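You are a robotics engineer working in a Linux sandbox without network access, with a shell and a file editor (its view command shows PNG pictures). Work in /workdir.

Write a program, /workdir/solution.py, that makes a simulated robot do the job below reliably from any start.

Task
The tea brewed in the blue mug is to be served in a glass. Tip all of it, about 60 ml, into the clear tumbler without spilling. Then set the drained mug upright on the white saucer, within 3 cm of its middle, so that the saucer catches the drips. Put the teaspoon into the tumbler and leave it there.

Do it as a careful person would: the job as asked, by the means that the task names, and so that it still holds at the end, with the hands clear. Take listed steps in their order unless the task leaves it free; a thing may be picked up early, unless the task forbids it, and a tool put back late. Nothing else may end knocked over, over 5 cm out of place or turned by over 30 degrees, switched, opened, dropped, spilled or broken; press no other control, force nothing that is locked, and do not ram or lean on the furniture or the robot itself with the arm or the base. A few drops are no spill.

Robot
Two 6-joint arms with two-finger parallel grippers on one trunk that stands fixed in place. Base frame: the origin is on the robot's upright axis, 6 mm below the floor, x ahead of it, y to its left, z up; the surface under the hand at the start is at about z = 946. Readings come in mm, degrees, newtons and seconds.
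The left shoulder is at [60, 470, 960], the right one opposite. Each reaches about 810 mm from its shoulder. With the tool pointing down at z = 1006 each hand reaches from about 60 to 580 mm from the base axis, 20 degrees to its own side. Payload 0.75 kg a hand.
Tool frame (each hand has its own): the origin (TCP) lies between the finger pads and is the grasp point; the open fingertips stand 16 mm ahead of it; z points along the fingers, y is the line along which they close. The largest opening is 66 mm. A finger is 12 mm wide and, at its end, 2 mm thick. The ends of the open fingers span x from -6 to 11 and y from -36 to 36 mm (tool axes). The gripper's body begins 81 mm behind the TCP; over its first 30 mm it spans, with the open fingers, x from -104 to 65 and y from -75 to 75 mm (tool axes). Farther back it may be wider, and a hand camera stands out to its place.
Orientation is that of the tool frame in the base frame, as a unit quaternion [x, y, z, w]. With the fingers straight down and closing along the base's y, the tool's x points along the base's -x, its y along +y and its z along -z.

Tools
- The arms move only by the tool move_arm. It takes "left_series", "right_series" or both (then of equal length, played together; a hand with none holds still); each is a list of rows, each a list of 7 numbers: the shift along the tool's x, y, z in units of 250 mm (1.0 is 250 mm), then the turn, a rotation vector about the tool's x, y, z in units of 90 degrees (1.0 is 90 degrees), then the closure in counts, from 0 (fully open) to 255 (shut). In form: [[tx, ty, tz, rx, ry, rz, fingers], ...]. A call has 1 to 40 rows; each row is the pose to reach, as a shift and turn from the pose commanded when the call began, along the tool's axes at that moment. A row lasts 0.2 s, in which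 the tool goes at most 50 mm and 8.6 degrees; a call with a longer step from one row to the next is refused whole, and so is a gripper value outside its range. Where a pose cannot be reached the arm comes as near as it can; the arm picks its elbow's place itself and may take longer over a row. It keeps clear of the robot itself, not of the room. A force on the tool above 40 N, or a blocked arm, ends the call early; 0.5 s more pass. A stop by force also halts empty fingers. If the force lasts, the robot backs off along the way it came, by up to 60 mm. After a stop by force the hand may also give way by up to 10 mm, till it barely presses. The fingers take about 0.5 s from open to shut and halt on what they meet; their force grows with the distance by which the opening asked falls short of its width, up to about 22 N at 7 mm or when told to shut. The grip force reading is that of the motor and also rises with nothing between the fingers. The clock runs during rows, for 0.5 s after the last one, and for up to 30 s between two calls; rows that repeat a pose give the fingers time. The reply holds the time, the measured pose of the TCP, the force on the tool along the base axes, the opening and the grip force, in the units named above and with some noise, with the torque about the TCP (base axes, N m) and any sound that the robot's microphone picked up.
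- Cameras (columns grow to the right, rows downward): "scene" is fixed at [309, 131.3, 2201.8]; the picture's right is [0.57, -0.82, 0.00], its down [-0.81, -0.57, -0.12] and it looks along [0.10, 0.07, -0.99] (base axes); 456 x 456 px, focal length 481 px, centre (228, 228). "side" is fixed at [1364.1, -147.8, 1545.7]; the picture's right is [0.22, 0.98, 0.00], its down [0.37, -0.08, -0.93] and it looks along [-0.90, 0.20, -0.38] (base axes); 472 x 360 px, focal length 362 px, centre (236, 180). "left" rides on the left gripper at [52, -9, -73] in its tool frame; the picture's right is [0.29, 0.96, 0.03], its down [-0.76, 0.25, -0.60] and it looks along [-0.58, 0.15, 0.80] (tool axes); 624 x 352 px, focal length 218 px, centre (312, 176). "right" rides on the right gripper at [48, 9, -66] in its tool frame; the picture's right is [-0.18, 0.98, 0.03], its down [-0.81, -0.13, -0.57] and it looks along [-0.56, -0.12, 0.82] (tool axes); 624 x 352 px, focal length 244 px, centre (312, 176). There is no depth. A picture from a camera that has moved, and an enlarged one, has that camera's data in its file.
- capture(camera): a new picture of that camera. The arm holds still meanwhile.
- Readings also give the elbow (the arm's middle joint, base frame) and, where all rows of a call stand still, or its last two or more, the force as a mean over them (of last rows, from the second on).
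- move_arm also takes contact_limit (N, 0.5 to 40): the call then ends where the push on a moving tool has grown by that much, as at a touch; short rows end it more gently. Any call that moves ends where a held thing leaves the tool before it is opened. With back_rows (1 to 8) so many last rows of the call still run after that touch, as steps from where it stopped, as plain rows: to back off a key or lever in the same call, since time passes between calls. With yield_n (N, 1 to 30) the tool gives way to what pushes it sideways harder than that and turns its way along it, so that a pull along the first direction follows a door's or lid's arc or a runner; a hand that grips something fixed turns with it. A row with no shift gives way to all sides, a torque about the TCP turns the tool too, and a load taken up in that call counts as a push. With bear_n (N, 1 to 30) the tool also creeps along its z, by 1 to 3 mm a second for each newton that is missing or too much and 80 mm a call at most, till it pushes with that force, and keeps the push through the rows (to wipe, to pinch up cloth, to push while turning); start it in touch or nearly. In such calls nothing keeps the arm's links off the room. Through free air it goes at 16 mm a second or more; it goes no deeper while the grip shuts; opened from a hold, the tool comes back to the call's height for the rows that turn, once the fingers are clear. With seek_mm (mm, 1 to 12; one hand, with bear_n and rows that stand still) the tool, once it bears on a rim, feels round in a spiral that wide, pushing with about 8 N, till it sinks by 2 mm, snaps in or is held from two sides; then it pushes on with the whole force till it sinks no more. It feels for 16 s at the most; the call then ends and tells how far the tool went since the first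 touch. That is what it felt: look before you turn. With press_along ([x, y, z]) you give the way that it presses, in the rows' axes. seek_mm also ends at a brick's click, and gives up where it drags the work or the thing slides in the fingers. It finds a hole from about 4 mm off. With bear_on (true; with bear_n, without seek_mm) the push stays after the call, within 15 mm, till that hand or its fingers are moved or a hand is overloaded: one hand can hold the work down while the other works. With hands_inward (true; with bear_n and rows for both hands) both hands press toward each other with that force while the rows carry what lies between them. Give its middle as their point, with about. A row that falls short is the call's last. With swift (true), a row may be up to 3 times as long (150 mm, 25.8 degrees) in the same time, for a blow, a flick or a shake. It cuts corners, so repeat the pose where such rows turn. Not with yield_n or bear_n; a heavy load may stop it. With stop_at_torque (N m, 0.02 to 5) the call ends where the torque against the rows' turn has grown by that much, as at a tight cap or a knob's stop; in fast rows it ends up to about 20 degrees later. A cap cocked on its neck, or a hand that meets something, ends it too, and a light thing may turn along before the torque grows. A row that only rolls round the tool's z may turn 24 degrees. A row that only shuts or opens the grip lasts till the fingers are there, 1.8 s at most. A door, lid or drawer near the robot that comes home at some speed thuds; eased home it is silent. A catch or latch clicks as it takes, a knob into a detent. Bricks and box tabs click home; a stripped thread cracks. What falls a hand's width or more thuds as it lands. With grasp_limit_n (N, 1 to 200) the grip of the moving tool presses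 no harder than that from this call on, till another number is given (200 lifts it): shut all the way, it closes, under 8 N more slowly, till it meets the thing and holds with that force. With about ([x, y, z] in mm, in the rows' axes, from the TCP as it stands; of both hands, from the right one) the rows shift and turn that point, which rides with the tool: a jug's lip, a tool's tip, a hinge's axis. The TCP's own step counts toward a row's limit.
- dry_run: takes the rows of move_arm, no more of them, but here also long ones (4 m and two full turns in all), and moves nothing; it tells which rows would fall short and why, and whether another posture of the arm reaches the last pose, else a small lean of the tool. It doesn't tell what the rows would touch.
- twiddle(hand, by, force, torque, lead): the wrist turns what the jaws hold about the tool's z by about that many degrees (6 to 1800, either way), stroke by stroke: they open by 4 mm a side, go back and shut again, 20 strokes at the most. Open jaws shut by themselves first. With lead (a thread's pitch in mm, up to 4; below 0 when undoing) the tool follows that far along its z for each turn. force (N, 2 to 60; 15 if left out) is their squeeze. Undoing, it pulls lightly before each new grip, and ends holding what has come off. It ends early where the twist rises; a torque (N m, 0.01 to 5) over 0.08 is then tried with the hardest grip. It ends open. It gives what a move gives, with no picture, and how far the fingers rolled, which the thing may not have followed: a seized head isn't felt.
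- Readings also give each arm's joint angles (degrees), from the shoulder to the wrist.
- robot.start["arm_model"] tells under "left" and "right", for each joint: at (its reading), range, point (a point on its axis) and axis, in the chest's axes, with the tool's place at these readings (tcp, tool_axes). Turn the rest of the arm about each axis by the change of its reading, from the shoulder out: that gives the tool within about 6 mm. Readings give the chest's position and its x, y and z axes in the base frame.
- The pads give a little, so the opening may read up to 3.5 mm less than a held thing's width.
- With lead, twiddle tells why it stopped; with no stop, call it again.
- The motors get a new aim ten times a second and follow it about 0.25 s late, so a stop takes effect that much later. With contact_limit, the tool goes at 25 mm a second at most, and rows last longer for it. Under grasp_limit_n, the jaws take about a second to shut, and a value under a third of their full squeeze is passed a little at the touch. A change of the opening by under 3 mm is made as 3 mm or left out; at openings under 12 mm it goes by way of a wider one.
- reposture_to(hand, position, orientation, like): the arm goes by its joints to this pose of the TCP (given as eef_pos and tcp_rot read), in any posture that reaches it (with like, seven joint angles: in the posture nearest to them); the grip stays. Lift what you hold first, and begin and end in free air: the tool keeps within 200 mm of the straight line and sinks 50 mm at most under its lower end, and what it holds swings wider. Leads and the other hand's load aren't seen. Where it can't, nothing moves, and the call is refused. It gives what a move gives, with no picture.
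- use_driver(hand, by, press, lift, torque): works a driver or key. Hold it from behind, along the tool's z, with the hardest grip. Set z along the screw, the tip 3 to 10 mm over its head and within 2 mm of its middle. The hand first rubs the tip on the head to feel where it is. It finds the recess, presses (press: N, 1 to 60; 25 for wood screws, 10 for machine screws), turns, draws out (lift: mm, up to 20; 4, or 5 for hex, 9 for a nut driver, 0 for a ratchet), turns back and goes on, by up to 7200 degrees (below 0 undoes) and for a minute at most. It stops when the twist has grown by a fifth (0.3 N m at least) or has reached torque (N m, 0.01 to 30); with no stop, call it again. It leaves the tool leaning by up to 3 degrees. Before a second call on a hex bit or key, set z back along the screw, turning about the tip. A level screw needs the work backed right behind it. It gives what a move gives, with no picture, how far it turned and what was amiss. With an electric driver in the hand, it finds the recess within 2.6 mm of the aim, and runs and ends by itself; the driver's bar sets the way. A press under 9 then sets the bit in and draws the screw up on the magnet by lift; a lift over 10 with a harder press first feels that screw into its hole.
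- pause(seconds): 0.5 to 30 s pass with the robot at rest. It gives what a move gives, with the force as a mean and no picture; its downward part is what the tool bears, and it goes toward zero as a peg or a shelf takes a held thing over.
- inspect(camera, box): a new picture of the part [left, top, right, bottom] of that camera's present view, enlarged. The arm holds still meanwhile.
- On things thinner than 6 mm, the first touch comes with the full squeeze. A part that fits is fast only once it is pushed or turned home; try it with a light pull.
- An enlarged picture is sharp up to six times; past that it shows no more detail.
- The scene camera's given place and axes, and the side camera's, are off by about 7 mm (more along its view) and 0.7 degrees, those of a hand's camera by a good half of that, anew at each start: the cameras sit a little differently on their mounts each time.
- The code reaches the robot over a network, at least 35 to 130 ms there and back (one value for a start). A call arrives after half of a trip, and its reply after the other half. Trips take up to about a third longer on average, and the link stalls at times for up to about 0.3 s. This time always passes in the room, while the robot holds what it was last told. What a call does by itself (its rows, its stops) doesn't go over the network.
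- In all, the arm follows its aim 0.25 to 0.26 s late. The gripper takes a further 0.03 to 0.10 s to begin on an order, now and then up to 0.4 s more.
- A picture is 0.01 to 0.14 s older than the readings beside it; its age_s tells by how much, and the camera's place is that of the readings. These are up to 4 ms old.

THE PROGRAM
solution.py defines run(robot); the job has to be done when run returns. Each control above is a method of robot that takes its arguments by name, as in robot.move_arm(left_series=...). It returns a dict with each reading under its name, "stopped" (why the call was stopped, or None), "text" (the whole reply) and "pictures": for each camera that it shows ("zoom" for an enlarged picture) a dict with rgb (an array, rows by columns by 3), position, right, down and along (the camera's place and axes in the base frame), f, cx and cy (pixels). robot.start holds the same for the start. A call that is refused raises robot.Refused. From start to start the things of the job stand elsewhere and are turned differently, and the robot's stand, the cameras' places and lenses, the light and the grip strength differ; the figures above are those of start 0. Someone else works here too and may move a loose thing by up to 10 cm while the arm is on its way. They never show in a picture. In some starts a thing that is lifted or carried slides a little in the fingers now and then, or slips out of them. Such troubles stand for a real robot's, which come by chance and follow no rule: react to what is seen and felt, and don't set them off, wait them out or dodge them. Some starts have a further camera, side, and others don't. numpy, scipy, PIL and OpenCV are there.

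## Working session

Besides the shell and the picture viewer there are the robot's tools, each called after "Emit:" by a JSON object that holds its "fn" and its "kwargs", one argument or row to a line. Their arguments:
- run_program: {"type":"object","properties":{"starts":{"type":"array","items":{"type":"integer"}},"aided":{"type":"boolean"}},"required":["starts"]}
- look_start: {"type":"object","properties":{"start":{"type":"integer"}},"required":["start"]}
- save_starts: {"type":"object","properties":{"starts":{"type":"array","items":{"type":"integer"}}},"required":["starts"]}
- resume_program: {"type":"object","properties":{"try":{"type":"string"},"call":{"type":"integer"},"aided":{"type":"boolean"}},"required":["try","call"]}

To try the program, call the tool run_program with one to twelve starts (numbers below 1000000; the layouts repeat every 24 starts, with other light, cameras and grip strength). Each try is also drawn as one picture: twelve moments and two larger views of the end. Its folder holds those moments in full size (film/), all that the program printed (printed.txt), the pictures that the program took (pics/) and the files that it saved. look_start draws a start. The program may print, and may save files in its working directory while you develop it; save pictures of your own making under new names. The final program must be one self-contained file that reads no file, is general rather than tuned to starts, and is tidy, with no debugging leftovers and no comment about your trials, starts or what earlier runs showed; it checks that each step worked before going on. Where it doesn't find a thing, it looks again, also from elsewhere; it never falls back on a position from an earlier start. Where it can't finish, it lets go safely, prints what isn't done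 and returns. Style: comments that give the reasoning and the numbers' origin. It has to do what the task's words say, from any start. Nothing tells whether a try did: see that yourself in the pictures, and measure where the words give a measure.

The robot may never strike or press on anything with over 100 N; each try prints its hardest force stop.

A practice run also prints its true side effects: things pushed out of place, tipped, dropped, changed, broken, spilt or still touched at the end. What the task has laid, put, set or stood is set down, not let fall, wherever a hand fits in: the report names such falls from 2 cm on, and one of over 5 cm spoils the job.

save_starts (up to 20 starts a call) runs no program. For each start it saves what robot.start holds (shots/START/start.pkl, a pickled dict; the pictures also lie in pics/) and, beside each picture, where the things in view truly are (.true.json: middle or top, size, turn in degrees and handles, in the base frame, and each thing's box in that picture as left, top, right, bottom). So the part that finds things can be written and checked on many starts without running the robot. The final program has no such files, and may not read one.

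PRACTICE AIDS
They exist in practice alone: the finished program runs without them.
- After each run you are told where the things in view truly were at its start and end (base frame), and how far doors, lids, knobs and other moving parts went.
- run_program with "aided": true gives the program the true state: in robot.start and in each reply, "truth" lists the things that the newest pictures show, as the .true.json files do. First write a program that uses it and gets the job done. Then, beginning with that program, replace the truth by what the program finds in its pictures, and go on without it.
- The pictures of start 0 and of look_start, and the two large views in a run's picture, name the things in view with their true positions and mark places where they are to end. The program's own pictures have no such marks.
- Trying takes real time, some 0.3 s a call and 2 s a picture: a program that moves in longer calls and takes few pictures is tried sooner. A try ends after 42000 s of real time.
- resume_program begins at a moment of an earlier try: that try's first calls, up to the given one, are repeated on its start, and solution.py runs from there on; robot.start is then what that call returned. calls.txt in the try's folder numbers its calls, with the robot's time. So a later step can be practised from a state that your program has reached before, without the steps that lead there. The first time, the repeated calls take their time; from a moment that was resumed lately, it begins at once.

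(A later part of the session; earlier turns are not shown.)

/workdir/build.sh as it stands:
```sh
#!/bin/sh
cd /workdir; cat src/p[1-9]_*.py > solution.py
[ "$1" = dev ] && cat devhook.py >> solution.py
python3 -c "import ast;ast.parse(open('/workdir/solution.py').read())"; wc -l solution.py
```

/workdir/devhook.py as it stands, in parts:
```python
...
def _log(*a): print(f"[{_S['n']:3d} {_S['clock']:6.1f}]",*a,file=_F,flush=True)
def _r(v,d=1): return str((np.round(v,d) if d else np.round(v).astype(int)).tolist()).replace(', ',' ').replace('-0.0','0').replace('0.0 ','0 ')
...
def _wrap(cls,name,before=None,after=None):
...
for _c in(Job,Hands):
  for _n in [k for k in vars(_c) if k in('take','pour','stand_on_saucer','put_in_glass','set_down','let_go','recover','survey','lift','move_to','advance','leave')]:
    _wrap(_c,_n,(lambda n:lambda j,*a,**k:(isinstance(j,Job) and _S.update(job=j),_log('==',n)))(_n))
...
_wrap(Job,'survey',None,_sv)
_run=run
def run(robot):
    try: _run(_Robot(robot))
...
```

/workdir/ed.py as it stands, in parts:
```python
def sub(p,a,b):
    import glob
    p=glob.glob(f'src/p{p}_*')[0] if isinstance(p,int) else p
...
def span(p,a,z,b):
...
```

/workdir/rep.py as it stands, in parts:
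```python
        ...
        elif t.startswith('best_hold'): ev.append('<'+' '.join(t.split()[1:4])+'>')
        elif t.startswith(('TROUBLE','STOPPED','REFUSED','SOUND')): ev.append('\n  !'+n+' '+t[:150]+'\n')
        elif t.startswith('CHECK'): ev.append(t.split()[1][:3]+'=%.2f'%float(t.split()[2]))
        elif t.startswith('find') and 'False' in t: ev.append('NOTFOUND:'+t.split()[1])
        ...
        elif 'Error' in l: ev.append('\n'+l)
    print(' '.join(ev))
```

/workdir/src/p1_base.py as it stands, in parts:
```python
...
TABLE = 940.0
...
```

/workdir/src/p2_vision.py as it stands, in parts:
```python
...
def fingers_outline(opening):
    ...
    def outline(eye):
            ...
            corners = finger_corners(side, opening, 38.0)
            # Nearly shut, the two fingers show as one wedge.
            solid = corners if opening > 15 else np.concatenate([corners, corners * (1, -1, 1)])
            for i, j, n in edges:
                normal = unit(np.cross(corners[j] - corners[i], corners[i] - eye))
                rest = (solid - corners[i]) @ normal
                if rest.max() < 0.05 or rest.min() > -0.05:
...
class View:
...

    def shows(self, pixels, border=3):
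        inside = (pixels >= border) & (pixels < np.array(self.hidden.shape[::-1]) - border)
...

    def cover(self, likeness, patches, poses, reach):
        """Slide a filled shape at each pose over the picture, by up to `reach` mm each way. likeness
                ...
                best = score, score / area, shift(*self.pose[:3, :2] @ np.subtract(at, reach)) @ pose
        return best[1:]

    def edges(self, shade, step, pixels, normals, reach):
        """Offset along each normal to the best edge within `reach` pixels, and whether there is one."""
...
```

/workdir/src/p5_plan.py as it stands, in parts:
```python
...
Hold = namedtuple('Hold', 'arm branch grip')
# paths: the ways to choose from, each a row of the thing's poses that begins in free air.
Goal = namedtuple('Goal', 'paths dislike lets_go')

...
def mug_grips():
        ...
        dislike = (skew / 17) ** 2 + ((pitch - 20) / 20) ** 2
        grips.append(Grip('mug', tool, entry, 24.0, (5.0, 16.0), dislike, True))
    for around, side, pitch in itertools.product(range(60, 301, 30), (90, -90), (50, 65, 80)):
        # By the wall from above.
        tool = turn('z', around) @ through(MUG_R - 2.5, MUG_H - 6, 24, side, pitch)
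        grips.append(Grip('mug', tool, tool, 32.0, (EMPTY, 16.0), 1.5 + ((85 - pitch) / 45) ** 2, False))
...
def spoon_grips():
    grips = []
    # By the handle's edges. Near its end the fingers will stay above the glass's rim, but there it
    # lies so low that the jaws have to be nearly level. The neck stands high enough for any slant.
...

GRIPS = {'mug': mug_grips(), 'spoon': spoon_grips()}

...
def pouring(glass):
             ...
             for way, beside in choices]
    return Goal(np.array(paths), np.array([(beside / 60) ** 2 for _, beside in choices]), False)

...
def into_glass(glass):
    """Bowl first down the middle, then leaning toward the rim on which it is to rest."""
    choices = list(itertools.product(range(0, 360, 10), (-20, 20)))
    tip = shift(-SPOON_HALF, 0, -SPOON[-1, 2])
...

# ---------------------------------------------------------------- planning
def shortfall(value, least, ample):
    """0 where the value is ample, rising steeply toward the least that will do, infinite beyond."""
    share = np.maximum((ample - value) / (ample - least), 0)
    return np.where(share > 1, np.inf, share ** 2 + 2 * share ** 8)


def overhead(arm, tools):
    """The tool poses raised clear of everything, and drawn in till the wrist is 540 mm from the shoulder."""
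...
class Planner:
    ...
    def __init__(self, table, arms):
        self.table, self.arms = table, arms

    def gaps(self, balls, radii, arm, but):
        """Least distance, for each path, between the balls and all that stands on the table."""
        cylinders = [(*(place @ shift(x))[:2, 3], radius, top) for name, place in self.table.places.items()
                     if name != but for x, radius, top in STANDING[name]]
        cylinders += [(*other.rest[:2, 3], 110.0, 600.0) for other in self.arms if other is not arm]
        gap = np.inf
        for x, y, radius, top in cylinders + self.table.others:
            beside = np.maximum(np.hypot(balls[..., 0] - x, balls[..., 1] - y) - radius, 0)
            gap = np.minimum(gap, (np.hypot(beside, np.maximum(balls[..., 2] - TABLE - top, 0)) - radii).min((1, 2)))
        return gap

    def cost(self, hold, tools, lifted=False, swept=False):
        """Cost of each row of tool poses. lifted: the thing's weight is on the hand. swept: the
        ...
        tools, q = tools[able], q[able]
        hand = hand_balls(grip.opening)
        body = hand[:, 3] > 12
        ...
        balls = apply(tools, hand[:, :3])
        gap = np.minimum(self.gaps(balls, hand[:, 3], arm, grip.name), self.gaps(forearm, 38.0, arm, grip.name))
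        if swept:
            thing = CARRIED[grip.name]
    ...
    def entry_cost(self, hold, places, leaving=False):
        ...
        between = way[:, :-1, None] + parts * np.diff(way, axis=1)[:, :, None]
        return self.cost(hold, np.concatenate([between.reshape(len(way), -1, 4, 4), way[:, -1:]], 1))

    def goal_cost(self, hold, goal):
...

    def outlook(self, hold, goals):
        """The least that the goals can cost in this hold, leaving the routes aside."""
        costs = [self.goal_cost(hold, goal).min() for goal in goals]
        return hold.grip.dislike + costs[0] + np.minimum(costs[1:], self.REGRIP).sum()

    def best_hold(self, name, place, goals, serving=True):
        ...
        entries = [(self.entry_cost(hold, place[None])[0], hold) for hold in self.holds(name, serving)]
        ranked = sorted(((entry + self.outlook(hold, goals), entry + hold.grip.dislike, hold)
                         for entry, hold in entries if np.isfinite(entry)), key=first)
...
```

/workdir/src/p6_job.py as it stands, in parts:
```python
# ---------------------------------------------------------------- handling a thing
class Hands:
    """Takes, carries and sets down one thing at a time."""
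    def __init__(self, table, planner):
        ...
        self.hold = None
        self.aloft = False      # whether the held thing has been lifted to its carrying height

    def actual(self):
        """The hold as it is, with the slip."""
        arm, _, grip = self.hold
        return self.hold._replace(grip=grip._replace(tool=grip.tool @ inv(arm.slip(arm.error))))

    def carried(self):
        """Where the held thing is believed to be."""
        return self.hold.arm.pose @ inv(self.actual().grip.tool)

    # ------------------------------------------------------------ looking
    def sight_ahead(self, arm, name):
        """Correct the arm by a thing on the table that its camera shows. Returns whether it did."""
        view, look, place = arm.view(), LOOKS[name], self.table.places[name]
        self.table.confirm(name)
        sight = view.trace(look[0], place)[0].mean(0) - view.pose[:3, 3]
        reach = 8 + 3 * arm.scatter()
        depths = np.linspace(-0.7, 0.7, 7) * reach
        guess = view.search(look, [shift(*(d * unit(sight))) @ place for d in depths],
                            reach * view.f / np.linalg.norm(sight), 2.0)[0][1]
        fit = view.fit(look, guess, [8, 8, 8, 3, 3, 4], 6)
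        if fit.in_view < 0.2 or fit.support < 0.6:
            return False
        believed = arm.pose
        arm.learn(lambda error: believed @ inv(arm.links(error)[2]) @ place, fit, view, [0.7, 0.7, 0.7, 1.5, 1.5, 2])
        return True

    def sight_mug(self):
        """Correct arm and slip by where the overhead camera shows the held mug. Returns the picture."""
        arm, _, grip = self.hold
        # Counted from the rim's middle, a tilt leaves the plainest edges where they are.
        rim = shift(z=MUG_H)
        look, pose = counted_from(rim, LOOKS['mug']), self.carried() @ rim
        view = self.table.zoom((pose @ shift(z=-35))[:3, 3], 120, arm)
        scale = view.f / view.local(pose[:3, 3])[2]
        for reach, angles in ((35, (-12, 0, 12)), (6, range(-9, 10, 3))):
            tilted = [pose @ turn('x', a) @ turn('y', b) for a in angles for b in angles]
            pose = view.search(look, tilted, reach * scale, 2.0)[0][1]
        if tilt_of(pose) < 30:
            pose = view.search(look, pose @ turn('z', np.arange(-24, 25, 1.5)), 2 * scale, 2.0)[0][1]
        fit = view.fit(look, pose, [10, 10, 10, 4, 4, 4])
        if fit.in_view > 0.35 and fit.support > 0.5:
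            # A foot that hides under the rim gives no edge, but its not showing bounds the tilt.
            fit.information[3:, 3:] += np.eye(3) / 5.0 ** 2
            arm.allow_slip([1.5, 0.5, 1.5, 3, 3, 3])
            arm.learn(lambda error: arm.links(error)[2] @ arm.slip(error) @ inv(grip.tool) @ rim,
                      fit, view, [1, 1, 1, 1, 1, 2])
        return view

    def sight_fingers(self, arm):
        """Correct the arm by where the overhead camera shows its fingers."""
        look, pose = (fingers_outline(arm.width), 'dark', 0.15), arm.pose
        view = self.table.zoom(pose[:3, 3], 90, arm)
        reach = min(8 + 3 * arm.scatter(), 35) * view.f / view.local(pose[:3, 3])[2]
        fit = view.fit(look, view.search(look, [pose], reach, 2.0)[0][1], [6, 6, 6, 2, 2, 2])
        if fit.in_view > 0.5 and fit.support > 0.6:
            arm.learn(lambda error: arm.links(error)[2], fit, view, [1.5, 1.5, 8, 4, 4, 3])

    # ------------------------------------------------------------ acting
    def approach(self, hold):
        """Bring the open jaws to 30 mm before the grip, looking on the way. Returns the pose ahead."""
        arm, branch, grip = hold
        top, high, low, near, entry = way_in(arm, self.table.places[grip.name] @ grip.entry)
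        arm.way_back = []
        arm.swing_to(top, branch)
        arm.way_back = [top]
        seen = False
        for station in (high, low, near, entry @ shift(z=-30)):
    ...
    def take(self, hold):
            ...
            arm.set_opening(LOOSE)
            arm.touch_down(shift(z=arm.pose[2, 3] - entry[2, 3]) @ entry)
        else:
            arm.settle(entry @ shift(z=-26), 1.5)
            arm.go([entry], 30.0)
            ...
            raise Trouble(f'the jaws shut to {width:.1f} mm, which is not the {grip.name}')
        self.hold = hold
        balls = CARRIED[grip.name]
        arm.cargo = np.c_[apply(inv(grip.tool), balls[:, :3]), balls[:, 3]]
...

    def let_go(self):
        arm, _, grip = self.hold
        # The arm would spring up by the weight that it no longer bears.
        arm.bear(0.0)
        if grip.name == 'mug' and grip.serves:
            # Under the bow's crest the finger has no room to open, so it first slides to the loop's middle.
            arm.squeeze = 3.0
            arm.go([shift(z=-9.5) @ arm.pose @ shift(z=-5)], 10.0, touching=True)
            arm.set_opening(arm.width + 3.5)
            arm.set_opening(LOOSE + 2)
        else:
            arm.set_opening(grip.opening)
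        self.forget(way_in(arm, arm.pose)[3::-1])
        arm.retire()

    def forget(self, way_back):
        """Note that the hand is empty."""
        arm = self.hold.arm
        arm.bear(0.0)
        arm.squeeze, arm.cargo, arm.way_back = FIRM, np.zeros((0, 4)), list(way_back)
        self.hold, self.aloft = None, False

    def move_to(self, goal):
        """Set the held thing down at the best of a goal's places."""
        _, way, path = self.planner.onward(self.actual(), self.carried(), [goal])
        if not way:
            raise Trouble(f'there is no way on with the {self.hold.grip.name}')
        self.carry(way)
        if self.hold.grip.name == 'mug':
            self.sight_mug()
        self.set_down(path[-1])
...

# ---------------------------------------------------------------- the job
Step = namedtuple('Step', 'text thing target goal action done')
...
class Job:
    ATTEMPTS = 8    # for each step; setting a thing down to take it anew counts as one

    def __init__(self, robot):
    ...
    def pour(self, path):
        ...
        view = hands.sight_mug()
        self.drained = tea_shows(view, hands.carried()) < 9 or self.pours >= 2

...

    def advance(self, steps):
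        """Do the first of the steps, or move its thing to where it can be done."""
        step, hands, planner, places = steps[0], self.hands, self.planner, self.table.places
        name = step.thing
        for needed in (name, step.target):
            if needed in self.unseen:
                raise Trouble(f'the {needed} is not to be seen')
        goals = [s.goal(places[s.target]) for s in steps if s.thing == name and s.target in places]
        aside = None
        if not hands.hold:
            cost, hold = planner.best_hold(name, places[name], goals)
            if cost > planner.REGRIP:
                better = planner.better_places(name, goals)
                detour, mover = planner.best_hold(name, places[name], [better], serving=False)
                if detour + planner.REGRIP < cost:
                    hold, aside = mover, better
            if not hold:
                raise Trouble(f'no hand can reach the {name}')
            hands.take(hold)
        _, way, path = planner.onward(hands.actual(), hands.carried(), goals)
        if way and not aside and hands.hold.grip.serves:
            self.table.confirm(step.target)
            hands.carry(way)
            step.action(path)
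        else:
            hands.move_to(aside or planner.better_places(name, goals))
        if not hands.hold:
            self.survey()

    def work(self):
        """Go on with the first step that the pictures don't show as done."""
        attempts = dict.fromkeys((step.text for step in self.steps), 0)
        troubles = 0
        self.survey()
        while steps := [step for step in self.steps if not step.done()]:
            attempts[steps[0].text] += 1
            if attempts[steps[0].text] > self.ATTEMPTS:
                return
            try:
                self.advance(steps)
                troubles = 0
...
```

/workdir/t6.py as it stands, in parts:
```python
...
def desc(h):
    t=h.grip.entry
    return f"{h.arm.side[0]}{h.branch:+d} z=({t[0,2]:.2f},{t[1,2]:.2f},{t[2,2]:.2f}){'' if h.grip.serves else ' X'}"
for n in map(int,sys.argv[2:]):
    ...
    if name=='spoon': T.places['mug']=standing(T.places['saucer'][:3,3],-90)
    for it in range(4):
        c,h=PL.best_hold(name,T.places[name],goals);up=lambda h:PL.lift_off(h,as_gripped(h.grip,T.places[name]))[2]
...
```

View /workdir/v/a.png

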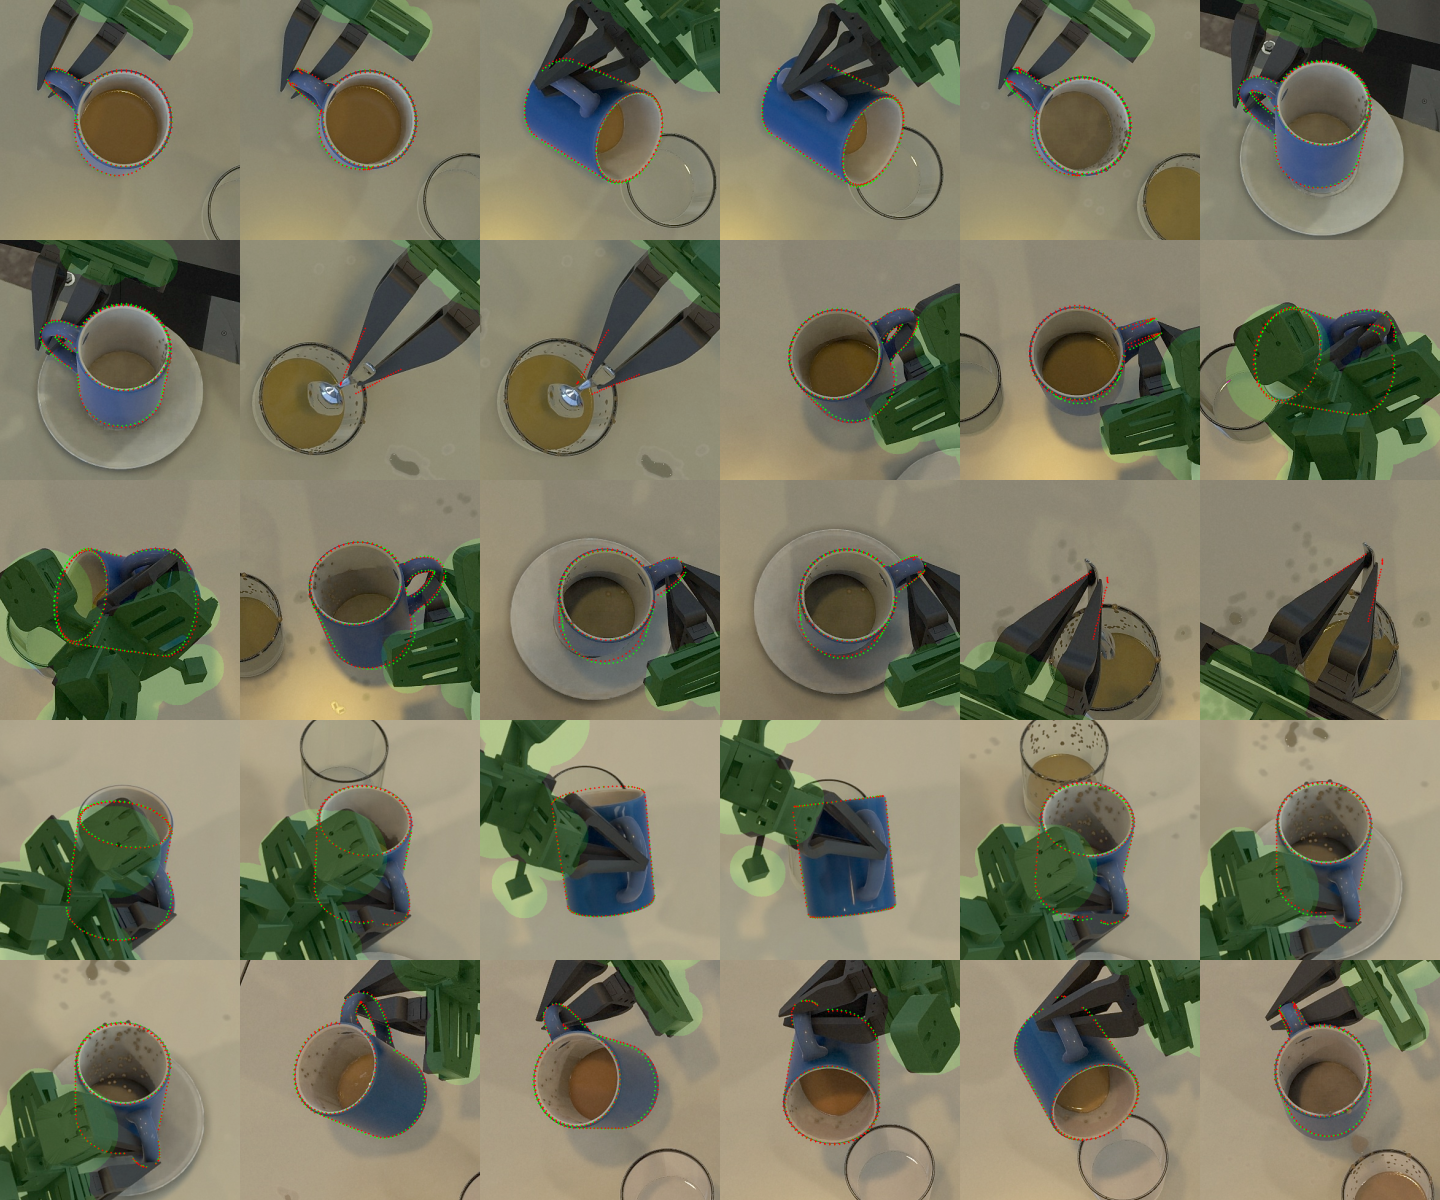

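```bash
cd /workdir && python3 - <<'EOF'
from ed import *
# ---- vision
span(2,"    def cover(self,","    def edges(self,",'''    def cover(self, likeness, patches, poses, reach, believed):
        """Slide a filled shape at each pose over the picture, by up to `reach` mm each way. likeness
        runs from -1 to 1 for each pixel. Returns the best place as (agreement from -1 to 1, pose)."""
        scale = self.f / self.local(believed[:3, 3])[2]
        field = cv2.resize((likeness * (self.hidden == 0)).astype(np.float32), None, fx=1 / scale, fy=1 / scale,
                           interpolation=cv2.INTER_AREA)
        found = []
        for pose in poses:
            shape = np.zeros_like(field)
            for points, value in patches((inv(pose) @ self.pose)[:3, 3]):
                corners = 16 * ((self.project(apply(pose, points)) + 0.5) / scale - 0.5)
                cv2.fillConvexPoly(shape, cv2.convexHull(corners.astype(np.int32)), value, shift=4)
            _, score, _, at = cv2.minMaxLoc(cv2.matchTemplate(np.pad(field, reach), shape, cv2.TM_CCORR))
            # Where the picture leaves a turn open, the believed one wins: 10 degrees cost 50 square mm.
            found.append((score - 0.5 * np.sum(twist_between(believed, pose)[3:] ** 2),
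                          score / (np.abs(shape[field != 0]).sum() + 100),
                          shift(*self.pose[:3, :2] @ np.subtract(at, reach)) @ pose))
        return max(found, key=first)[1:]

''')
sub(2,"""            # Nearly shut, the two fingers show as one wedge.
            solid = corners if opening > 15 else np.concatenate([corners, corners * (1, -1, 1)])
""","")
sub(2,"rest = (solid - corners[i]) @ normal","rest = (corners - corners[i]) @ normal")
sub(2,"""    def shows(self, pixels""",'''    def excess(self, kind):
        """The shade counted from the table's, which fills most of an overhead picture."""
        shade, free = self.shade(kind), self.hidden == 0
        return shade - (np.percentile(shade[free], 40) if free.any() else 0.0)

    def shows(self, pixels''')
# ---- planner
span(5,"    # By the handle's edges.","GRIPS = {",'''    # By the handle's edges, from where it stands 6 mm high; nearer its end the tips get no purchase.
    # Slanted jaws have one tip in the air, so they need the neck, which stands higher still.
    spots = [(-23, 0)] + [(-8, roll) for roll in (-14, 0, 14)] + [(6, roll) for roll in (-42, -28, 28, 42)]
    for (x, roll), yaw, lean, skew in itertools.product(spots, (0, 180), range(-42, 57, 14), (-25, 0, 25)):
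        spot = shift(x, 0, np.interp(x, SPOON[:, 0], SPOON[:, 2]) - 1)
        slant = turn('x', roll) @ turn('y', 180 - lean) @ turn('z', yaw) @ shift(*-TIP)
        lowest = min(apply(spot @ slant, finger_corners(side, LOOSE, 1))[:, 2].min() for side in (-1, 1))
        slant = slant @ shift(z=-lowest / slant[2, 2])
        # Leaning, a fingertip stands on one corner, which counts the more the lower the handle is.
        dislike = (roll / 40) ** 2 + (lean / (6 * spot[2, 3] + 8)) ** 4 + (skew / 30) ** 2
        grips.append(Grip('spoon', spot @ slant, spot @ turn('z', skew) @ slant, 28.0, (EMPTY, 11.0), dislike, True))
    return grips


''')
span(5,"    choices = list(itertools.product(range(0, 360, 10), (-20, 20)))","# ---------------------------------------------------------------- planning",'''    choices = list(itertools.product(range(0, 360, 15), (-20, 20), (2, 10, 22)))
    tip = shift(-SPOON_HALF, 0, -SPOON[-1, 2])
    paths = [[standing(glass[:3, 3], way) @ shift(-x * np.sign(lean), 0, z) @ turn('y', 90 + share * lean) @ tip
              for x, z, share in ((3, GLASS_H + 35, 0.4), (3, GLASS_H, 0.4), (8, 45, 0.5), (15, GLASS_FLOOR + gap, 1))]
             for way, lean, gap in choices]
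    # Leaning away from the hand, it sinks out of the jaws by itself. It is let go above the floor
    # only where the fingers would otherwise come too near the rim.
    return Goal(np.array(paths), np.array([0.5 * (lean > 0) + (gap / 14) ** 2 for _, lean, gap in choices]), True)


''')
span(5,"def shortfall(","def overhead(",'''def shortfall(value, least, ample):
    """0 where the value is ample, 3 at the least that is safe, and infinite a quarter of the way beyond."""
    share = np.maximum((ample - value) / (ample - least), 0)
    return np.where(share > 1.25, np.inf, share ** 2 + 2 * share ** 8)


''')
sub(5,"""        self.table, self.arms = table, arms
""","""        self.table, self.arms = table, arms
        self.failed = []    # holds that did not work
""")
sub(5,"""        cylinders = [(*(place @ shift(x))[:2, 3], radius, top) for name, place in self.table.places.items()
                     if name != but for x, radius, top in STANDING[name]]
        cylinders += [(*other.rest[:2, 3], 110.0, 600.0) for other in self.arms if other is not arm]
        gap = np.inf
        for x, y, radius, top in cylinders + self.table.others:
            beside = np.maximum(np.hypot(balls[..., 0] - x, balls[..., 1] - y) - radius, 0)
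""","""        cylinders = [(*(place @ shift(x))[:2, 3], radius, top, name == 'glass')
                     for name, place in self.table.places.items() if name != but for x, radius, top in STANDING[name]]
        cylinders += [(*other.rest[:2, 3], 110.0, 600.0, False) for other in self.arms if other is not arm]
        gap = np.inf
        for x, y, radius, top, hollow in cylinders + [(*other, False) for other in self.table.others]:
            beside = np.hypot(balls[..., 0] - x, balls[..., 1] - y) - radius
            beside = np.abs(beside) if hollow else np.maximum(beside, 0)
""")
sub(5,"    def cost(self, hold, tools, lifted=False, swept=False):","    def cost(self, hold, tools, lifted=False, swept=False, opening=LOOSE):")
sub(5,"hand = hand_balls(grip.opening)","hand = hand_balls(opening)")
sub(5,"""        return self.cost(hold, np.concatenate([between.reshape(len(way), -1, 4, 4), way[:, -1:]], 1))
""","""        tools = np.concatenate([between.reshape(len(way), -1, 4, 4), way[:, -1:]], 1)
        return self.cost(hold, tools, opening=LOOSE if leaving else grip.opening)
""")
sub(5,"""    def outlook(self, hold, goals):""",'''    def dislike(self, hold):
        """A hold that failed is liked less, and so are others of that arm at the same spot."""
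        alike = [0.7 + 0.7 * (other.grip is hold.grip) for other in self.failed
                 if other.arm is hold.arm and apart(other.grip.tool, hold.grip.tool) < 7]
        return hold.grip.dislike + sum(alike)

    def outlook(self, hold, goals):''')
sub(5,"return hold.grip.dislike + costs[0]","return self.dislike(hold) + costs[0]")
sub(5,"entry + hold.grip.dislike, hold)","entry + self.dislike(hold), hold)")
sub(5,"""        return best

    def bare_places""","""        return best

    def bare_places""")
# ---- hands
span(6,"        self.aloft = False      #","    # ------------------------------------------------------------ looking",'''        self.aloft = False      # whether the held thing has been lifted to its carrying height
        self.righting = 1.0     # the share of the slip's turn that the hand makes up for

    def actual(self):
        """The hold as it is, with the slip."""
        arm, _, grip = self.hold
        turned, sits = (arm.slip(share * arm.error) @ inv(grip.tool) for share in (self.righting, 1.0))
        return self.hold._replace(grip=grip._replace(tool=inv(placed(turned, sits))))

    def carried(self):
        """Where the held thing is believed to be."""
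        return self.hold.arm.pose @ inv(self.actual().grip.tool)

    def plan(self, goals):
        """The best plan for the held thing. Righting it fully can put the hand's camera on the table,
        so it may be set down aslant; it then comes upright by itself."""
        plans = []
        slip = np.linalg.norm(self.hold.arm.error[12:])
        for self.righting in (0.0, 0.5, 1.0) if goals[0].rights_itself else (1.0,):
            cost, way, path = self.planner.onward(self.actual(), self.carried(), goals)
            plans.append(Plan(cost + ((1 - self.righting) * slip / 12) ** 2, way, path, self.righting))
        return min(plans, key=first)

    def set_out(self, plan):
        self.righting = plan.righting
        self.carry(plan.way)

''')
sub(6,"class Hands:","""Plan = namedtuple('Plan', 'cost way path righting')


class Hands:""")
sub(6,"if fit.in_view < 0.2 or fit.support < 0.6:","if fit.in_view < 0.2 or fit.support < {'mug': 0.55, 'spoon': 0.45}[name]:")
span(6,"    def sight_mug(self):","    # ------------------------------------------------------------ acting",'''    def sight_mug(self):
        """Correct arm and slip by where the overhead camera shows the held mug. Returns the picture."""
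        arm, _, grip = self.hold

        def expect(error):
            return arm.links(error)[2] @ arm.slip(error) @ inv(grip.tool)

        pose = believed = expect(arm.error)
        view = self.table.zoom((pose @ shift(z=60))[:3, 3], 120, arm)
        # The glaze is 0.3 and more bluer than the table. Shadows reach 0.2, and the dark fingers 0.45.
        blue, dark = view.excess('blue'), view.excess('dark')
        likeness = np.clip((blue - 0.23) / 0.12, -1, 1) * ((dark < 0.6) | (blue < 0.03) | (blue > 0.47))
        pivot = shift(*grip.tool[:3, 3])
        for reach, angles in ((20, (range(-24, 25, 8), range(-16, 17, 8), (-10, 0, 10))),
                              (6, [(-4, 0, 4)] * 2 + [range(-8, 9, 4)]), (4, [(-2, 0, 2)] * 3)):
            turned = [pose @ nudged(pivot, np.array([0, 0, 0, *a])) @ inv(pivot) for a in itertools.product(*angles)]
            pose = view.cover(likeness, mug_patches, turned, reach, believed)[1]
        # Counted from the rim's middle, a tilt leaves the plainest edges where they are.
        rim = shift(z=MUG_H)
        fit = view.fit(counted_from(rim, LOOKS['mug']), pose @ rim, [5, 5, 5, 2, 2, 3], 3)
        if fit.in_view > 0.35 and fit.support > 0.45:
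            # A foot that hides under the rim gives no edge, but the filled shape has shown the tilt.
            fit.information[3:, 3:] += (np.eye(3) - np.outer(pose[:3, 2], pose[:3, 2])) / 4.0 ** 2
            arm.allow_slip([1.5, 0.5, 1.5, 2, 3, 2])
            arm.learn(lambda error: expect(error) @ rim, fit, view, [1, 1, 1, 1.5, 1.5, 2])
        return view

    def sight_fingers(self, arm):
        """Correct the arm by where the overhead camera shows its fingers."""
        view = self.table.zoom(arm.pose[:3, 3], 90, arm)
        # They are about 1.0 darker than the table, the tea 0.5.
        likeness = np.clip((view.excess('dark') - 0.7) / 0.15, -1, 1)
        turned = [nudged(arm.pose, np.array([0, 0, 0, 0, 0, yaw])) for yaw in range(-8, 9, 2)]
        agreement, pose = view.cover(likeness, finger_patches(arm.width), turned, 35, arm.pose)
        if agreement > 0.5:
            # This gives their place across the line of sight to about 3 mm, and nothing else.
            sight = unit((pose - view.pose)[:3, 3])
            information = np.pad(np.eye(3) - np.outer(sight, sight), (0, 3)) / 3.0 ** 2
            arm.learn(lambda error: arm.links(error)[2], Fit(pose, information, 1.0, agreement), view, np.ones(6))

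''')
sub(6,"""            arm.touch_down(shift(z=arm.pose[2, 3] - entry[2, 3]) @ entry)
""","""            arm.touch_down(shift(z=arm.pose[2, 3] - entry[2, 3]) @ entry)
            arm.error[8] += np.clip(entry[2, 3] - arm.pose[2, 3], -5, 5)
""")
sub(6,"""        self.hold = hold
        balls""","""        self.hold, self.righting = hold, 1.0
        balls""")
span(6,"    def let_go(self):","    def forget(self",'''    def let_go(self):
        arm, _, grip = self.hold
        self.aloft = False
        # The arm would spring up by the weight that it no longer bears.
        arm.bear(0.0)
        out = arm.pose
        if grip.name == 'mug' and grip.serves:
            # The hand goes along as the mug comes upright on its foot. Under the bow's crest the
            # finger has no room to open, so it also slides to the loop's middle.
            slant = np.radians(tilt_of(out @ arm.slip(arm.error) @ inv(grip.tool)))
            out = self.carried() @ grip.tool @ inv(arm.slip(self.righting * arm.error))
            out = shift(z=-8.5 - MUG_FOOT_R * np.sin(slant) * (1 - self.righting)) @ out @ shift(z=-5)
            arm.squeeze = 3.0
            arm.go([out], 10.0, touching=True)
            arm.set_opening(arm.width + 3.5)
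        for _ in range(3):
            arm.set_opening(LOOSE + 2)
            arm.go([out @ shift(z=-45)], 30.0)
            # Jaws that shut on nothing show that the thing has stayed behind.
            arm.set_opening(0.0)
            if arm.width < EMPTY:
                self.forget(way_in(arm, out)[2::-1])
                arm.retire()
                return
            arm.set_opening(LOOSE)
            out = shift(z=out[2, 3] - arm.pose[2, 3] - 4) @ arm.pose
            arm.go([out], 15.0, touching=True)
        raise Trouble(f'the {grip.name} does not come off the fingers')

''')
span(6,"    def move_to(self, goal):","# ---------------------------------------------------------------- the job",'''    def put_aside(self, plan):
        if not plan.way:
            raise Trouble(f'there is no way on with the {self.hold.grip.name}')
        self.set_out(plan)
        if self.hold.grip.name == 'mug':
            self.sight_mug()
        self.set_down(plan.path[-1])

    def recover(self, again):
        """After trouble, bring a held thing to where it is safe. again: that did not help last time."""
        arm, _, grip = self.hold
        if arm.width < EMPTY:
            back = arm.pose @ shift(z=-35)
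            self.forget([back, overhead(arm, back)])
        elif not self.aloft:
            if arm.load:
                # The shoulder may be weaker than was thought; the next plan asks less of it.
                arm.strength -= 0.08
            if not arm.opening:
                arm.touch_down(arm.pose)
            self.let_go()
        elif again or grip.name == 'spoon':
            arm.go([shift(z=max(TABLE + 220 - arm.pose[2, 3], 0)) @ arm.pose, overhead(arm, arm.pose)], 50.0)
        else:
            self.carry([shift(z=max(TABLE + CARRY - self.carried()[2, 3], 0)) @ self.carried()], 40.0)


''')
span(6,"    def advance(self, steps):","def run(robot):",'''    def advance(self, steps):
        """Do the first of the steps, or move its thing to where it can be done."""
        step, hands, planner, places = steps[0], self.hands, self.planner, self.table.places
        name = step.thing
        for needed in (name, step.target):
            if needed in self.unseen:
                raise Trouble(f'the {needed} is not to be seen')
        goals = [s.goal(places[s.target]) for s in steps if s.thing == name and s.target in places]
        if not hands.hold:
            cost, hold = planner.best_hold(name, places[name], goals)
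            if cost > planner.REGRIP:
                detour, mover = planner.best_hold(name, places[name], [planner.better_places(name, goals)], False)
                hold = mover if detour + planner.REGRIP < cost else hold
            if not hold:
                raise Trouble(f'no hand can reach the {name}')
            # It stays on this list unless it works.
            planner.failed.append(hold)
            hands.take(hold)
            planner.failed.pop()
        plan = hands.plan(goals) if hands.hold.grip.serves else Plan(np.inf, None, None, 1.0)
        if plan.cost > planner.REGRIP:
            detour = hands.plan([planner.better_places(name, goals)])
            if detour.cost + planner.REGRIP <= plan.cost:
                hands.put_aside(detour)
                return
        self.table.confirm(step.target)
        hands.set_out(plan)
        step.action(plan.path)

    def work(self):
        """Go on with the first step that the pictures don't show as done."""
        troubles = 0
        for _ in range(self.ROUNDS):
            try:
                if troubles and self.hands.hold:
                    self.hands.recover(troubles > 1)
                if troubles or not self.hands.hold:
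                    self.retire()
                    self.survey()
                steps = [step for step in self.steps if not step.done()]
                if not steps or troubles >= self.PATIENCE:
                    return
                self.advance(steps)
                troubles = 0
            except (Trouble, self.robot.Refused) as trouble:
                print('Trouble:', trouble)
                troubles += 1

    def leave(self):
        """Set down what is still held, on bare table if there is a way there, and take the hands away."""
        hands = self.hands
        if hands.hold:
            plan = hands.plan([setting_down(self.planner.bare_places(hands.hold.grip.name))])
            if plan.way:
                hands.put_aside(plan)
            else:
                hands.righting = 0.0
                hands.set_down(shift(z=TABLE - hands.carried()[2, 3]) @ upright(hands.carried()))
        self.retire()


''')
sub(6,"    ATTEMPTS = 8    # for each step; setting a thing down to take it anew counts as one\n","    ROUNDS, PATIENCE = 24, 6    # steps, detours and retries in all, and troubles in a row\n")
sub(5,"""# paths: the ways to choose from, each a row of the thing's poses that begins in free air.
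Goal = namedtuple('Goal', 'paths dislike lets_go')""","""# paths: the ways to choose from, each a row of the thing's poses that begins in free air.
Goal = namedtuple('Goal', 'paths dislike lets_go rights_itself')""")
sub(5,"for _, beside in choices]), False)","for _, beside in choices]), False, False)")
sub(5,"dislike, True)\n\n\ndef onto","dislike, True, True)\n\n\ndef onto")
sub(5,"for _, lean, gap in choices]), True)","for _, lean, gap in choices]),\n                True, False)")
sub(6,"self.drained = tea_shows(view, hands.carried()) < 9 or self.pours >= 2","""# Tea reads about 0.7 and the wet floor under 0.4. If it is still there, it is tipped once more.
        self.drained = tea_shows(view, hands.carried()) < 0.5 or self.pours >= 2""")
h=open('devhook.py').read()
h=h.replace("'move_to'","'put_aside'").replace("_run=run","_wrap(Hands,'plan',None,lambda s,o,b,g:_log('plan',_r(o.cost,2),o.righting,o.way and (len(o.way),_r(o.path[-1][:3,3],0))))\n_run=run")
open('devhook.py','w').write(h)
s=open('rep.py').read()
s=s.replace("        elif t.startswith(('TROUBLE'","        elif t.startswith('plan'): ev.append('{'+' '.join(t.split()[1:3])+'}')\n        elif t.startswith(('TROUBLE'").replace("elif t.startswith('CHECK'):","elif t.startswith('CHECK spoon') or t.startswith('CHECK') and 'tea in' not in prev:").replace("    print(' '","        prev=t\n    print(' '")
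open('rep.py','w').write(s)
EOF
sed -i 's/z=({t\[0,2\]:.2f},{t\[1,2\]:.2f},{t\[2,2\]:.2f})/x{(t@shift(*TIP))[0,3]:.0f} z({t[0,2]:.2f},{t[1,2]:.2f})/; s/s+=f. >{len(way)} {c:.2f}.;/s+=f" >{len(way)} {c:.2f} z{path[-1][2,3]-TABLE:.0f}";/' t6.py; ./t6.sh spoon; ./t6.sh mug
```

```text
0 o1 | l+1 x-6 z(0.53,0.45) 3.07 d0 >2 1.91 z79 1.3s
1 o0 | l+1 x-22 z(0.22,0.10) 2.54 d25 >2 1.57 z79 1.1s
2 o0 | l+1 x-23 z(0.00,0.00) 5.86 d25 >2 3.69 z91 0.9s
3 o0 | l+1 x-7 z(0.12,-0.31) 8.29 d25 >2 4.87 z91 0.7s
4 o0 | l+1 x-23 z(0.00,0.00) 3.86 d25 >2 3.71 z91 1.2s
5 o0 | l+1 x7 z(0.18,0.73) 29.56 d25 >2 27.26 z91 0.7s
6 o1 | r+1 x-23 z(0.00,0.00) 3.82 d0 >2 3.68 z91 0.9s
7 o0 | l+1 x-23 z(0.00,-0.00) 11.39 d25 >2 3.68 z91 0.8s
8 o1 | l+1 x-23 z(0.00,0.00) 3.91 d25 >2 3.67 z91 1.0s
9 o2 | l+1 x-23 z(0.00,0.00) 3.84 d25 >2 3.68 z91 0.9s
10 o1 | l+1 x-10 z(-0.67,-0.18) 3.25 d25 ASIDE [420.  40.] 60 2.36 | r+1 x-21 z(0.47,0.00) 1.74 d25 >2 1.54 z79 5.9s
11 o0 | l+1 x-22 z(0.22,0.10) 3.02 d25 >2 2.17 z79 0.9s
12 o0 | l+1 x-7 z(0.24,-0.23) 5.97 d25 >2 5.40 z91 0.9s
13 o1 | l+1 x4 z(-0.46,0.60) 7.19 d25 ASIDE [380.   0.] 90 4.92 | r+1 x-22 z(0.24,0.00) 3.27 d25 >1 3.20 z79 3.8s
14 o2 | l+1 x-22 z(0.24,0.00) 1.56 d0 >2 1.54 z79 1.3s
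15 o1 | l+1 x-22 z(0.22,-0.10) 2.82 d0 >2 1.52 z79 1.0s
16 o1 | l+1 x-7 z(0.12,-0.31) 8.76 d25 >2 7.78 z91 0.8s
17 o0 | l+1 x-22 z(0.24,0.00) 1.55 d0 >2 1.53 z79 1.7s
18 o0 | l+1 x-6 z(0.53,-0.45) 3.41 d0 >2 2.08 z79 0.7s
19 o0 | r+1 x-21 z(0.67,0.00) 7.51 d25 >2 5.02 z97 0.8s
20 o0 | l+1 x-22 z(0.24,0.00) 2.16 d25 >3 2.09 z79 0.9s
21 o0 | l+1 x-22 z(0.22,-0.10) 2.35 d25 >2 1.61 z79 0.9s
22 o2 | l+1 x-21 z(0.43,0.20) 7.19 d40 >2 5.55 z97 1.1s
23 o0 | l+1 x8 z(0.47,-0.41) 6.09 d0 ASIDE [420. -40.] 0 5.57 | r+1 x-22 z(0.24,0.00) 3.80 d25 >2 3.51 z79 3.6s
0 o1 | l+1 x-40 z(-0.32,0.56) X 2.54 d25 ASIDE [500. 400.] -90 0.44 | l+1 x72 z(0.00,0.90) 0.54 d0 >2 0.45 z181 >1 0.09 z6 1.6s
1 o0 | r+1 x72 z(0.00,0.83) 2.62 d0 ASIDE [340. 160.] -60 2.13 | l+1 x73 z(0.16,0.89) 0.71 d0 >1 0.28 z181 >1 0.09 z6 1.6s
2 o0 | r+1 x72 z(0.00,0.83) 5.49 d100 >1 2.95 z181 >2 0.22 z6 0.5s
3 o0 | l+1 x72 z(0.00,0.83) 0.93 d25 >1 0.21 z181 >1 0.11 z6 0.2s
4 o0 | l+1 x72 z(0.00,0.83) 0.93 d0 >1 0.21 z181 >1 0.08 z6 0.3s
5 o0 | r+1 x72 z(0.00,0.90) 0.62 d25 >1 0.49 z181 >1 0.20 z6 0.5s
6 o1 | r+1 x70 z(-0.14,0.82) 1.59 d25 >1 0.22 z181 >1 0.08 z6 0.7s
7 o0 | r-1 x70 z(-0.14,0.82) 3.55 d25 >2 1.20 z181 >1 0.06 z6 0.3s
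8 o1 | r+1 x69 z(-0.28,0.78) 7.74 d50 >1 0.37 z181 >1 0.17 z6 0.2s
9 o2 | r-1 x72 z(0.00,0.95) 16.22 d25 >1 9.05 z181 >1 0.37 z6 0.4s
10 o1 | r+1 x72 z(0.00,0.90) 0.54 d25 >1 0.21 z181 >1 0.11 z6 0.4s
11 o0 | l+1 x72 z(0.00,0.90) 1.74 d50 >1 0.58 z181 >1 0.22 z6 0.6s
12 o0 | r+1 x72 z(0.00,0.90) 9.27 d25 ASIDE [380.  40.] -90 9.15 | l+1 x72 z(0.00,0.90) 3.50 d25 >1 3.41 z181 >1 7.36 z6 1.4s
13 o1 | r+1 x72 z(0.00,0.90) 0.76 d25 >1 0.41 z181 >2 0.17 z6 0.5s
14 o2 | l+1 x72 z(0.00,0.90) 0.39 d0 >1 0.30 z181 >1 0.20 z6 0.4s
15 o1 | l+1 x73 z(0.16,0.89) 1.67 d55 >1 0.33 z181 >1 0.20 z6 0.4s
16 o1 | r+1 x72 z(0.00,0.90) 3.90 d100 >1 2.47 z181 >2 0.24 z6 0.7s
17 o0 | l-1 x73 z(0.16,0.89) 1.32 d55 >1 0.26 z181 >1 0.21 z6 0.3s
18 o0 | l+1 x73 z(0.16,0.89) 2.17 d50 >1 0.30 z181 >1 0.12 z6 0.4s
19 o0 | r+1 x73 z(0.14,0.82) 1.18 d0 >1 0.23 z181 >2 0.15 z6 0.7s
20 o0 | r+1 x70 z(-0.14,0.82) 8.11 d25 ASIDE [460. -40.] -120 6.75 | l+1 x72 z(0.00,0.90) 3.44 d25 >1 3.29 z181 ASIDE [420. -40.] -120 0.28 | r+1 x72 z(0.00,0.90) 0.19 d0 >1 0.10 z6 1.8s
21 o0 | r+1 x70 z(-0.16,0.89) 1.48 d25 ASIDE [340. 160.] -60 0.88 | l+1 x72 z(0.00,0.90) 0.44 d0 >1 0.34 z181 >1 0.11 z6 1.5s
22 o2 | r+1 x73 z(0.16,0.89) 1.15 d25 >1 0.38 z181 >1 0.19 z6 0.7s
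23 o0 | r+1 x73 z(0.16,0.89) 0.87 d25 >1 0.31 z181 >1 0.18 z6 0.2s
```

```bash
cd /workdir && python3 - <<'EOF'
from ed import *
sub(5,"""        gap = np.minimum(self.gaps(balls, hand[:, 3], arm, grip.name), self.gaps(forearm, 38.0, arm, grip.name))
""","""        # The fingers are what the cameras aim, so they do with 5 mm less margin than the rest.
        gap = np.minimum(self.gaps(balls, hand[:, 3] - 5 * ~body, arm, grip.name),
                         self.gaps(forearm, 38.0, arm, grip.name))
""")
s=open('t6.py').read()
i=s.index("    for it in range(4):")
s=s[:i]+'''    up=lambda h:PL.lift_off(h,as_gripped(h.grip,T.places[name]))[2];h=None
    for it in range(7):
        if not goals: break
        if not h:
            c,h=PL.best_hold(name,T.places[name],goals)
            if c>3:
                c2,h2=PL.best_hold(name,T.places[name],[PL.better_places(name,goals)],False)
                if c2+3<c: c,h=c2,h2
            if not h: s+=' NO HOLD';break
            s+=f' | {desc(h)} {c:.1f}';here=up(h);s+=f' d{apart(here,as_gripped(h.grip,T.places[name])):.0f}'
        c,way,path=PL.onward(h,here,goals) if h.grip.serves else (np.inf,None,None)
        if c>3:
            c2,w2,p2=PL.onward(h,here,[PL.better_places(name,goals)])
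            if c2+3<=c:
                if not w2: s+=' NO ASIDE';break
                T.places[name]=p2[-1];s+=f' ASIDE {p2[-1][:2,3].round()} {bearing(p2[-1][:3,0]):.0f} {c2:.1f}';h=None;continue
        s+=f" >{len(way)} {c:.1f}"+(f" z{path[-1][2,3]-TABLE:.0f}" if name=='spoon' else '');here=path[0];goals=goals[1:]
    print(s,f'{time.time()-t0:.0f}s',flush=True)
'''
open('t6.py','w').write(s)
EOF
./t6.sh spoon; ./t6.sh mug | grep -E "ASIDE| [3-9]\.[0-9] |[0-9][0-9]\.[0-9] "; ./build.sh dev
```

```text
0 o1 | l+1 x-6 z(0.53,0.45) 2.5 d0 >2 1.4 z79 2s
1 o0 | l+1 x-21 z(0.43,0.20) 2.0 d25 >2 1.0 z71 1s
2 o0 | l+1 x-9 z(-0.24,-0.23) 1.4 d0 ASIDE [460. 400.] 60 1.3 | l+1 x-21 z(0.47,0.00) 1.0 d0 >2 0.8 z71 10s
3 o0 | l+1 x-9 z(-0.24,-0.23) 1.7 d0 ASIDE [460. 360.] 60 1.5 | l+1 x-21 z(0.47,0.00) 1.1 d0 >2 0.9 z71 8s
4 o0 | l+1 x-7 z(0.34,0.39) 3.0 d0 >2 2.1 z79 5s
5 o0 | l+1 x-9 z(-0.24,0.23) 1.3 d25 ASIDE [500. 320.] -90 1.2 | l+1 x-21 z(0.47,0.00) 1.1 d0 >2 0.9 z71 11s
6 o1 | r+1 x-23 z(0.00,0.00) 3.3 d0 >2 3.2 z91 9s
7 o0 | l+1 x-9 z(-0.24,-0.23) 1.4 d0 ASIDE [540. 400.] 60 1.3 | l+1 x-21 z(0.47,0.00) 1.1 d0 >2 0.9 z71 11s
8 o1 | l+1 x-23 z(0.00,0.00) 3.4 d25 >2 3.2 z91 11s
9 o2 | l+1 x-23 z(0.00,0.00) 3.3 d25 >2 3.2 z91 9s
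10 o1 | l+1 x-10 z(-0.67,-0.18) 2.1 d25 ASIDE [420.  40.] 60 1.2 | r+1 x-21 z(0.47,0.00) 1.1 d25 >2 0.9 z71 10s
11 o0 | l+1 x-22 z(0.22,0.10) 2.6 d25 >2 1.8 z79 1s
12 o0 | l+1 x-7 z(0.24,-0.23) 4.9 d25 >2 4.3 z91 10s
13 o1 | l+1 x4 z(-0.46,0.60) 6.4 d25 ASIDE [380.   0.] 90 4.1 | r+1 x-22 z(0.24,0.00) 2.9 d25 >1 2.8 z79 6s
14 o2 | l+1 x-21 z(0.47,0.00) 1.1 d0 >2 0.9 z71 2s
15 o1 | l+1 x-22 z(0.22,-0.10) 2.4 d0 >2 1.1 z79 1s
16 o1 | l+1 x-7 z(0.12,-0.31) 7.5 d25 >2 6.5 z91 9s
17 o0 | l+1 x-21 z(0.47,0.00) 1.1 d0 >2 0.9 z71 2s
18 o0 | l+1 x-6 z(0.53,-0.45) 2.9 d0 >2 1.6 z79 1s
19 o0 | l+1 x7 z(0.24,-0.65) 3.2 d0 ASIDE [460. -40.] 30 2.1 | r+1 x-22 z(0.24,0.00) 2.2 d25 >2 1.8 z79 7s
20 o0 | l+1 x-22 z(0.24,0.00) 1.8 d25 >3 1.7 z79 1s
21 o0 | l+1 x-22 z(0.22,-0.10) 2.0 d25 >2 1.2 z79 1s
22 o2 | r+1 x-9 z(-0.24,0.23) 1.4 d0 ASIDE [ 380. -240.] -30 1.3 | r+1 x-21 z(0.47,0.00) 1.1 d0 >2 0.9 z71 16s
23 o0 | l+1 x8 z(0.47,-0.41) 5.3 d0 ASIDE [420. -40.] 0 4.8 | r+1 x-22 z(0.24,0.00) 3.4 d25 >2 3.1 z79 11s
0 o1 | l+1 x-40 z(-0.32,0.56) X 2.5 d25 ASIDE [500. 400.] -90 0.4 | l+1 x72 z(0.00,0.90) 0.5 d0 >2 0.4 >1 0.1 2s
1 o0 | r+1 x72 z(0.00,0.83) 2.6 d0 ASIDE [340. 160.] -60 2.1 | l+1 x73 z(0.16,0.89) 0.7 d0 >1 0.3 >1 0.1 2s
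2 o0 | r+1 x72 z(0.00,0.83) 5.5 d100 >1 2.9 >2 0.2 2s
7 o0 | r-1 x70 z(-0.14,0.82) 3.5 d25 >2 1.2 >1 0.1 1s
8 o1 | r+1 x69 z(-0.28,0.78) 7.7 d50 >1 0.4 >1 0.2 1s
9 o2 | r+1 x72 z(0.00,0.90) 2.8 d25 ASIDE [380. 160.] -60 2.4 | l+1 x72 z(0.00,0.90) 2.1 d0 >2 2.0 >1 1.9 4s
12 o0 | r+1 x72 z(0.00,0.90) 9.3 d25 ASIDE [380.  40.] -90 9.2 | l+1 x72 z(0.00,0.90) 3.5 d25 >1 3.4 ASIDE [380.  40.] -90 0.3 | r+1 x72 z(0.00,0.90) 0.2 d0 >1 0.1 7s
16 o1 | r+1 x72 z(0.00,0.90) 3.9 d100 >1 2.5 >2 0.2 2s
20 o0 | r+1 x70 z(-0.14,0.82) 8.1 d25 ASIDE [460. -40.] -120 6.8 | l+1 x72 z(0.00,0.90) 3.4 d25 >1 3.3 ASIDE [420. -40.] -120 0.3 | r+1 x72 z(0.00,0.90) 0.2 d0 >1 0.1 5s
21 o0 | r+1 x70 z(-0.16,0.89) 1.5 d25 ASIDE [340. 160.] -60 0.9 | l+1 x72 z(0.00,0.90) 0.4 d0 >1 0.3 >1 0.1 2s
1829 solution.py
```

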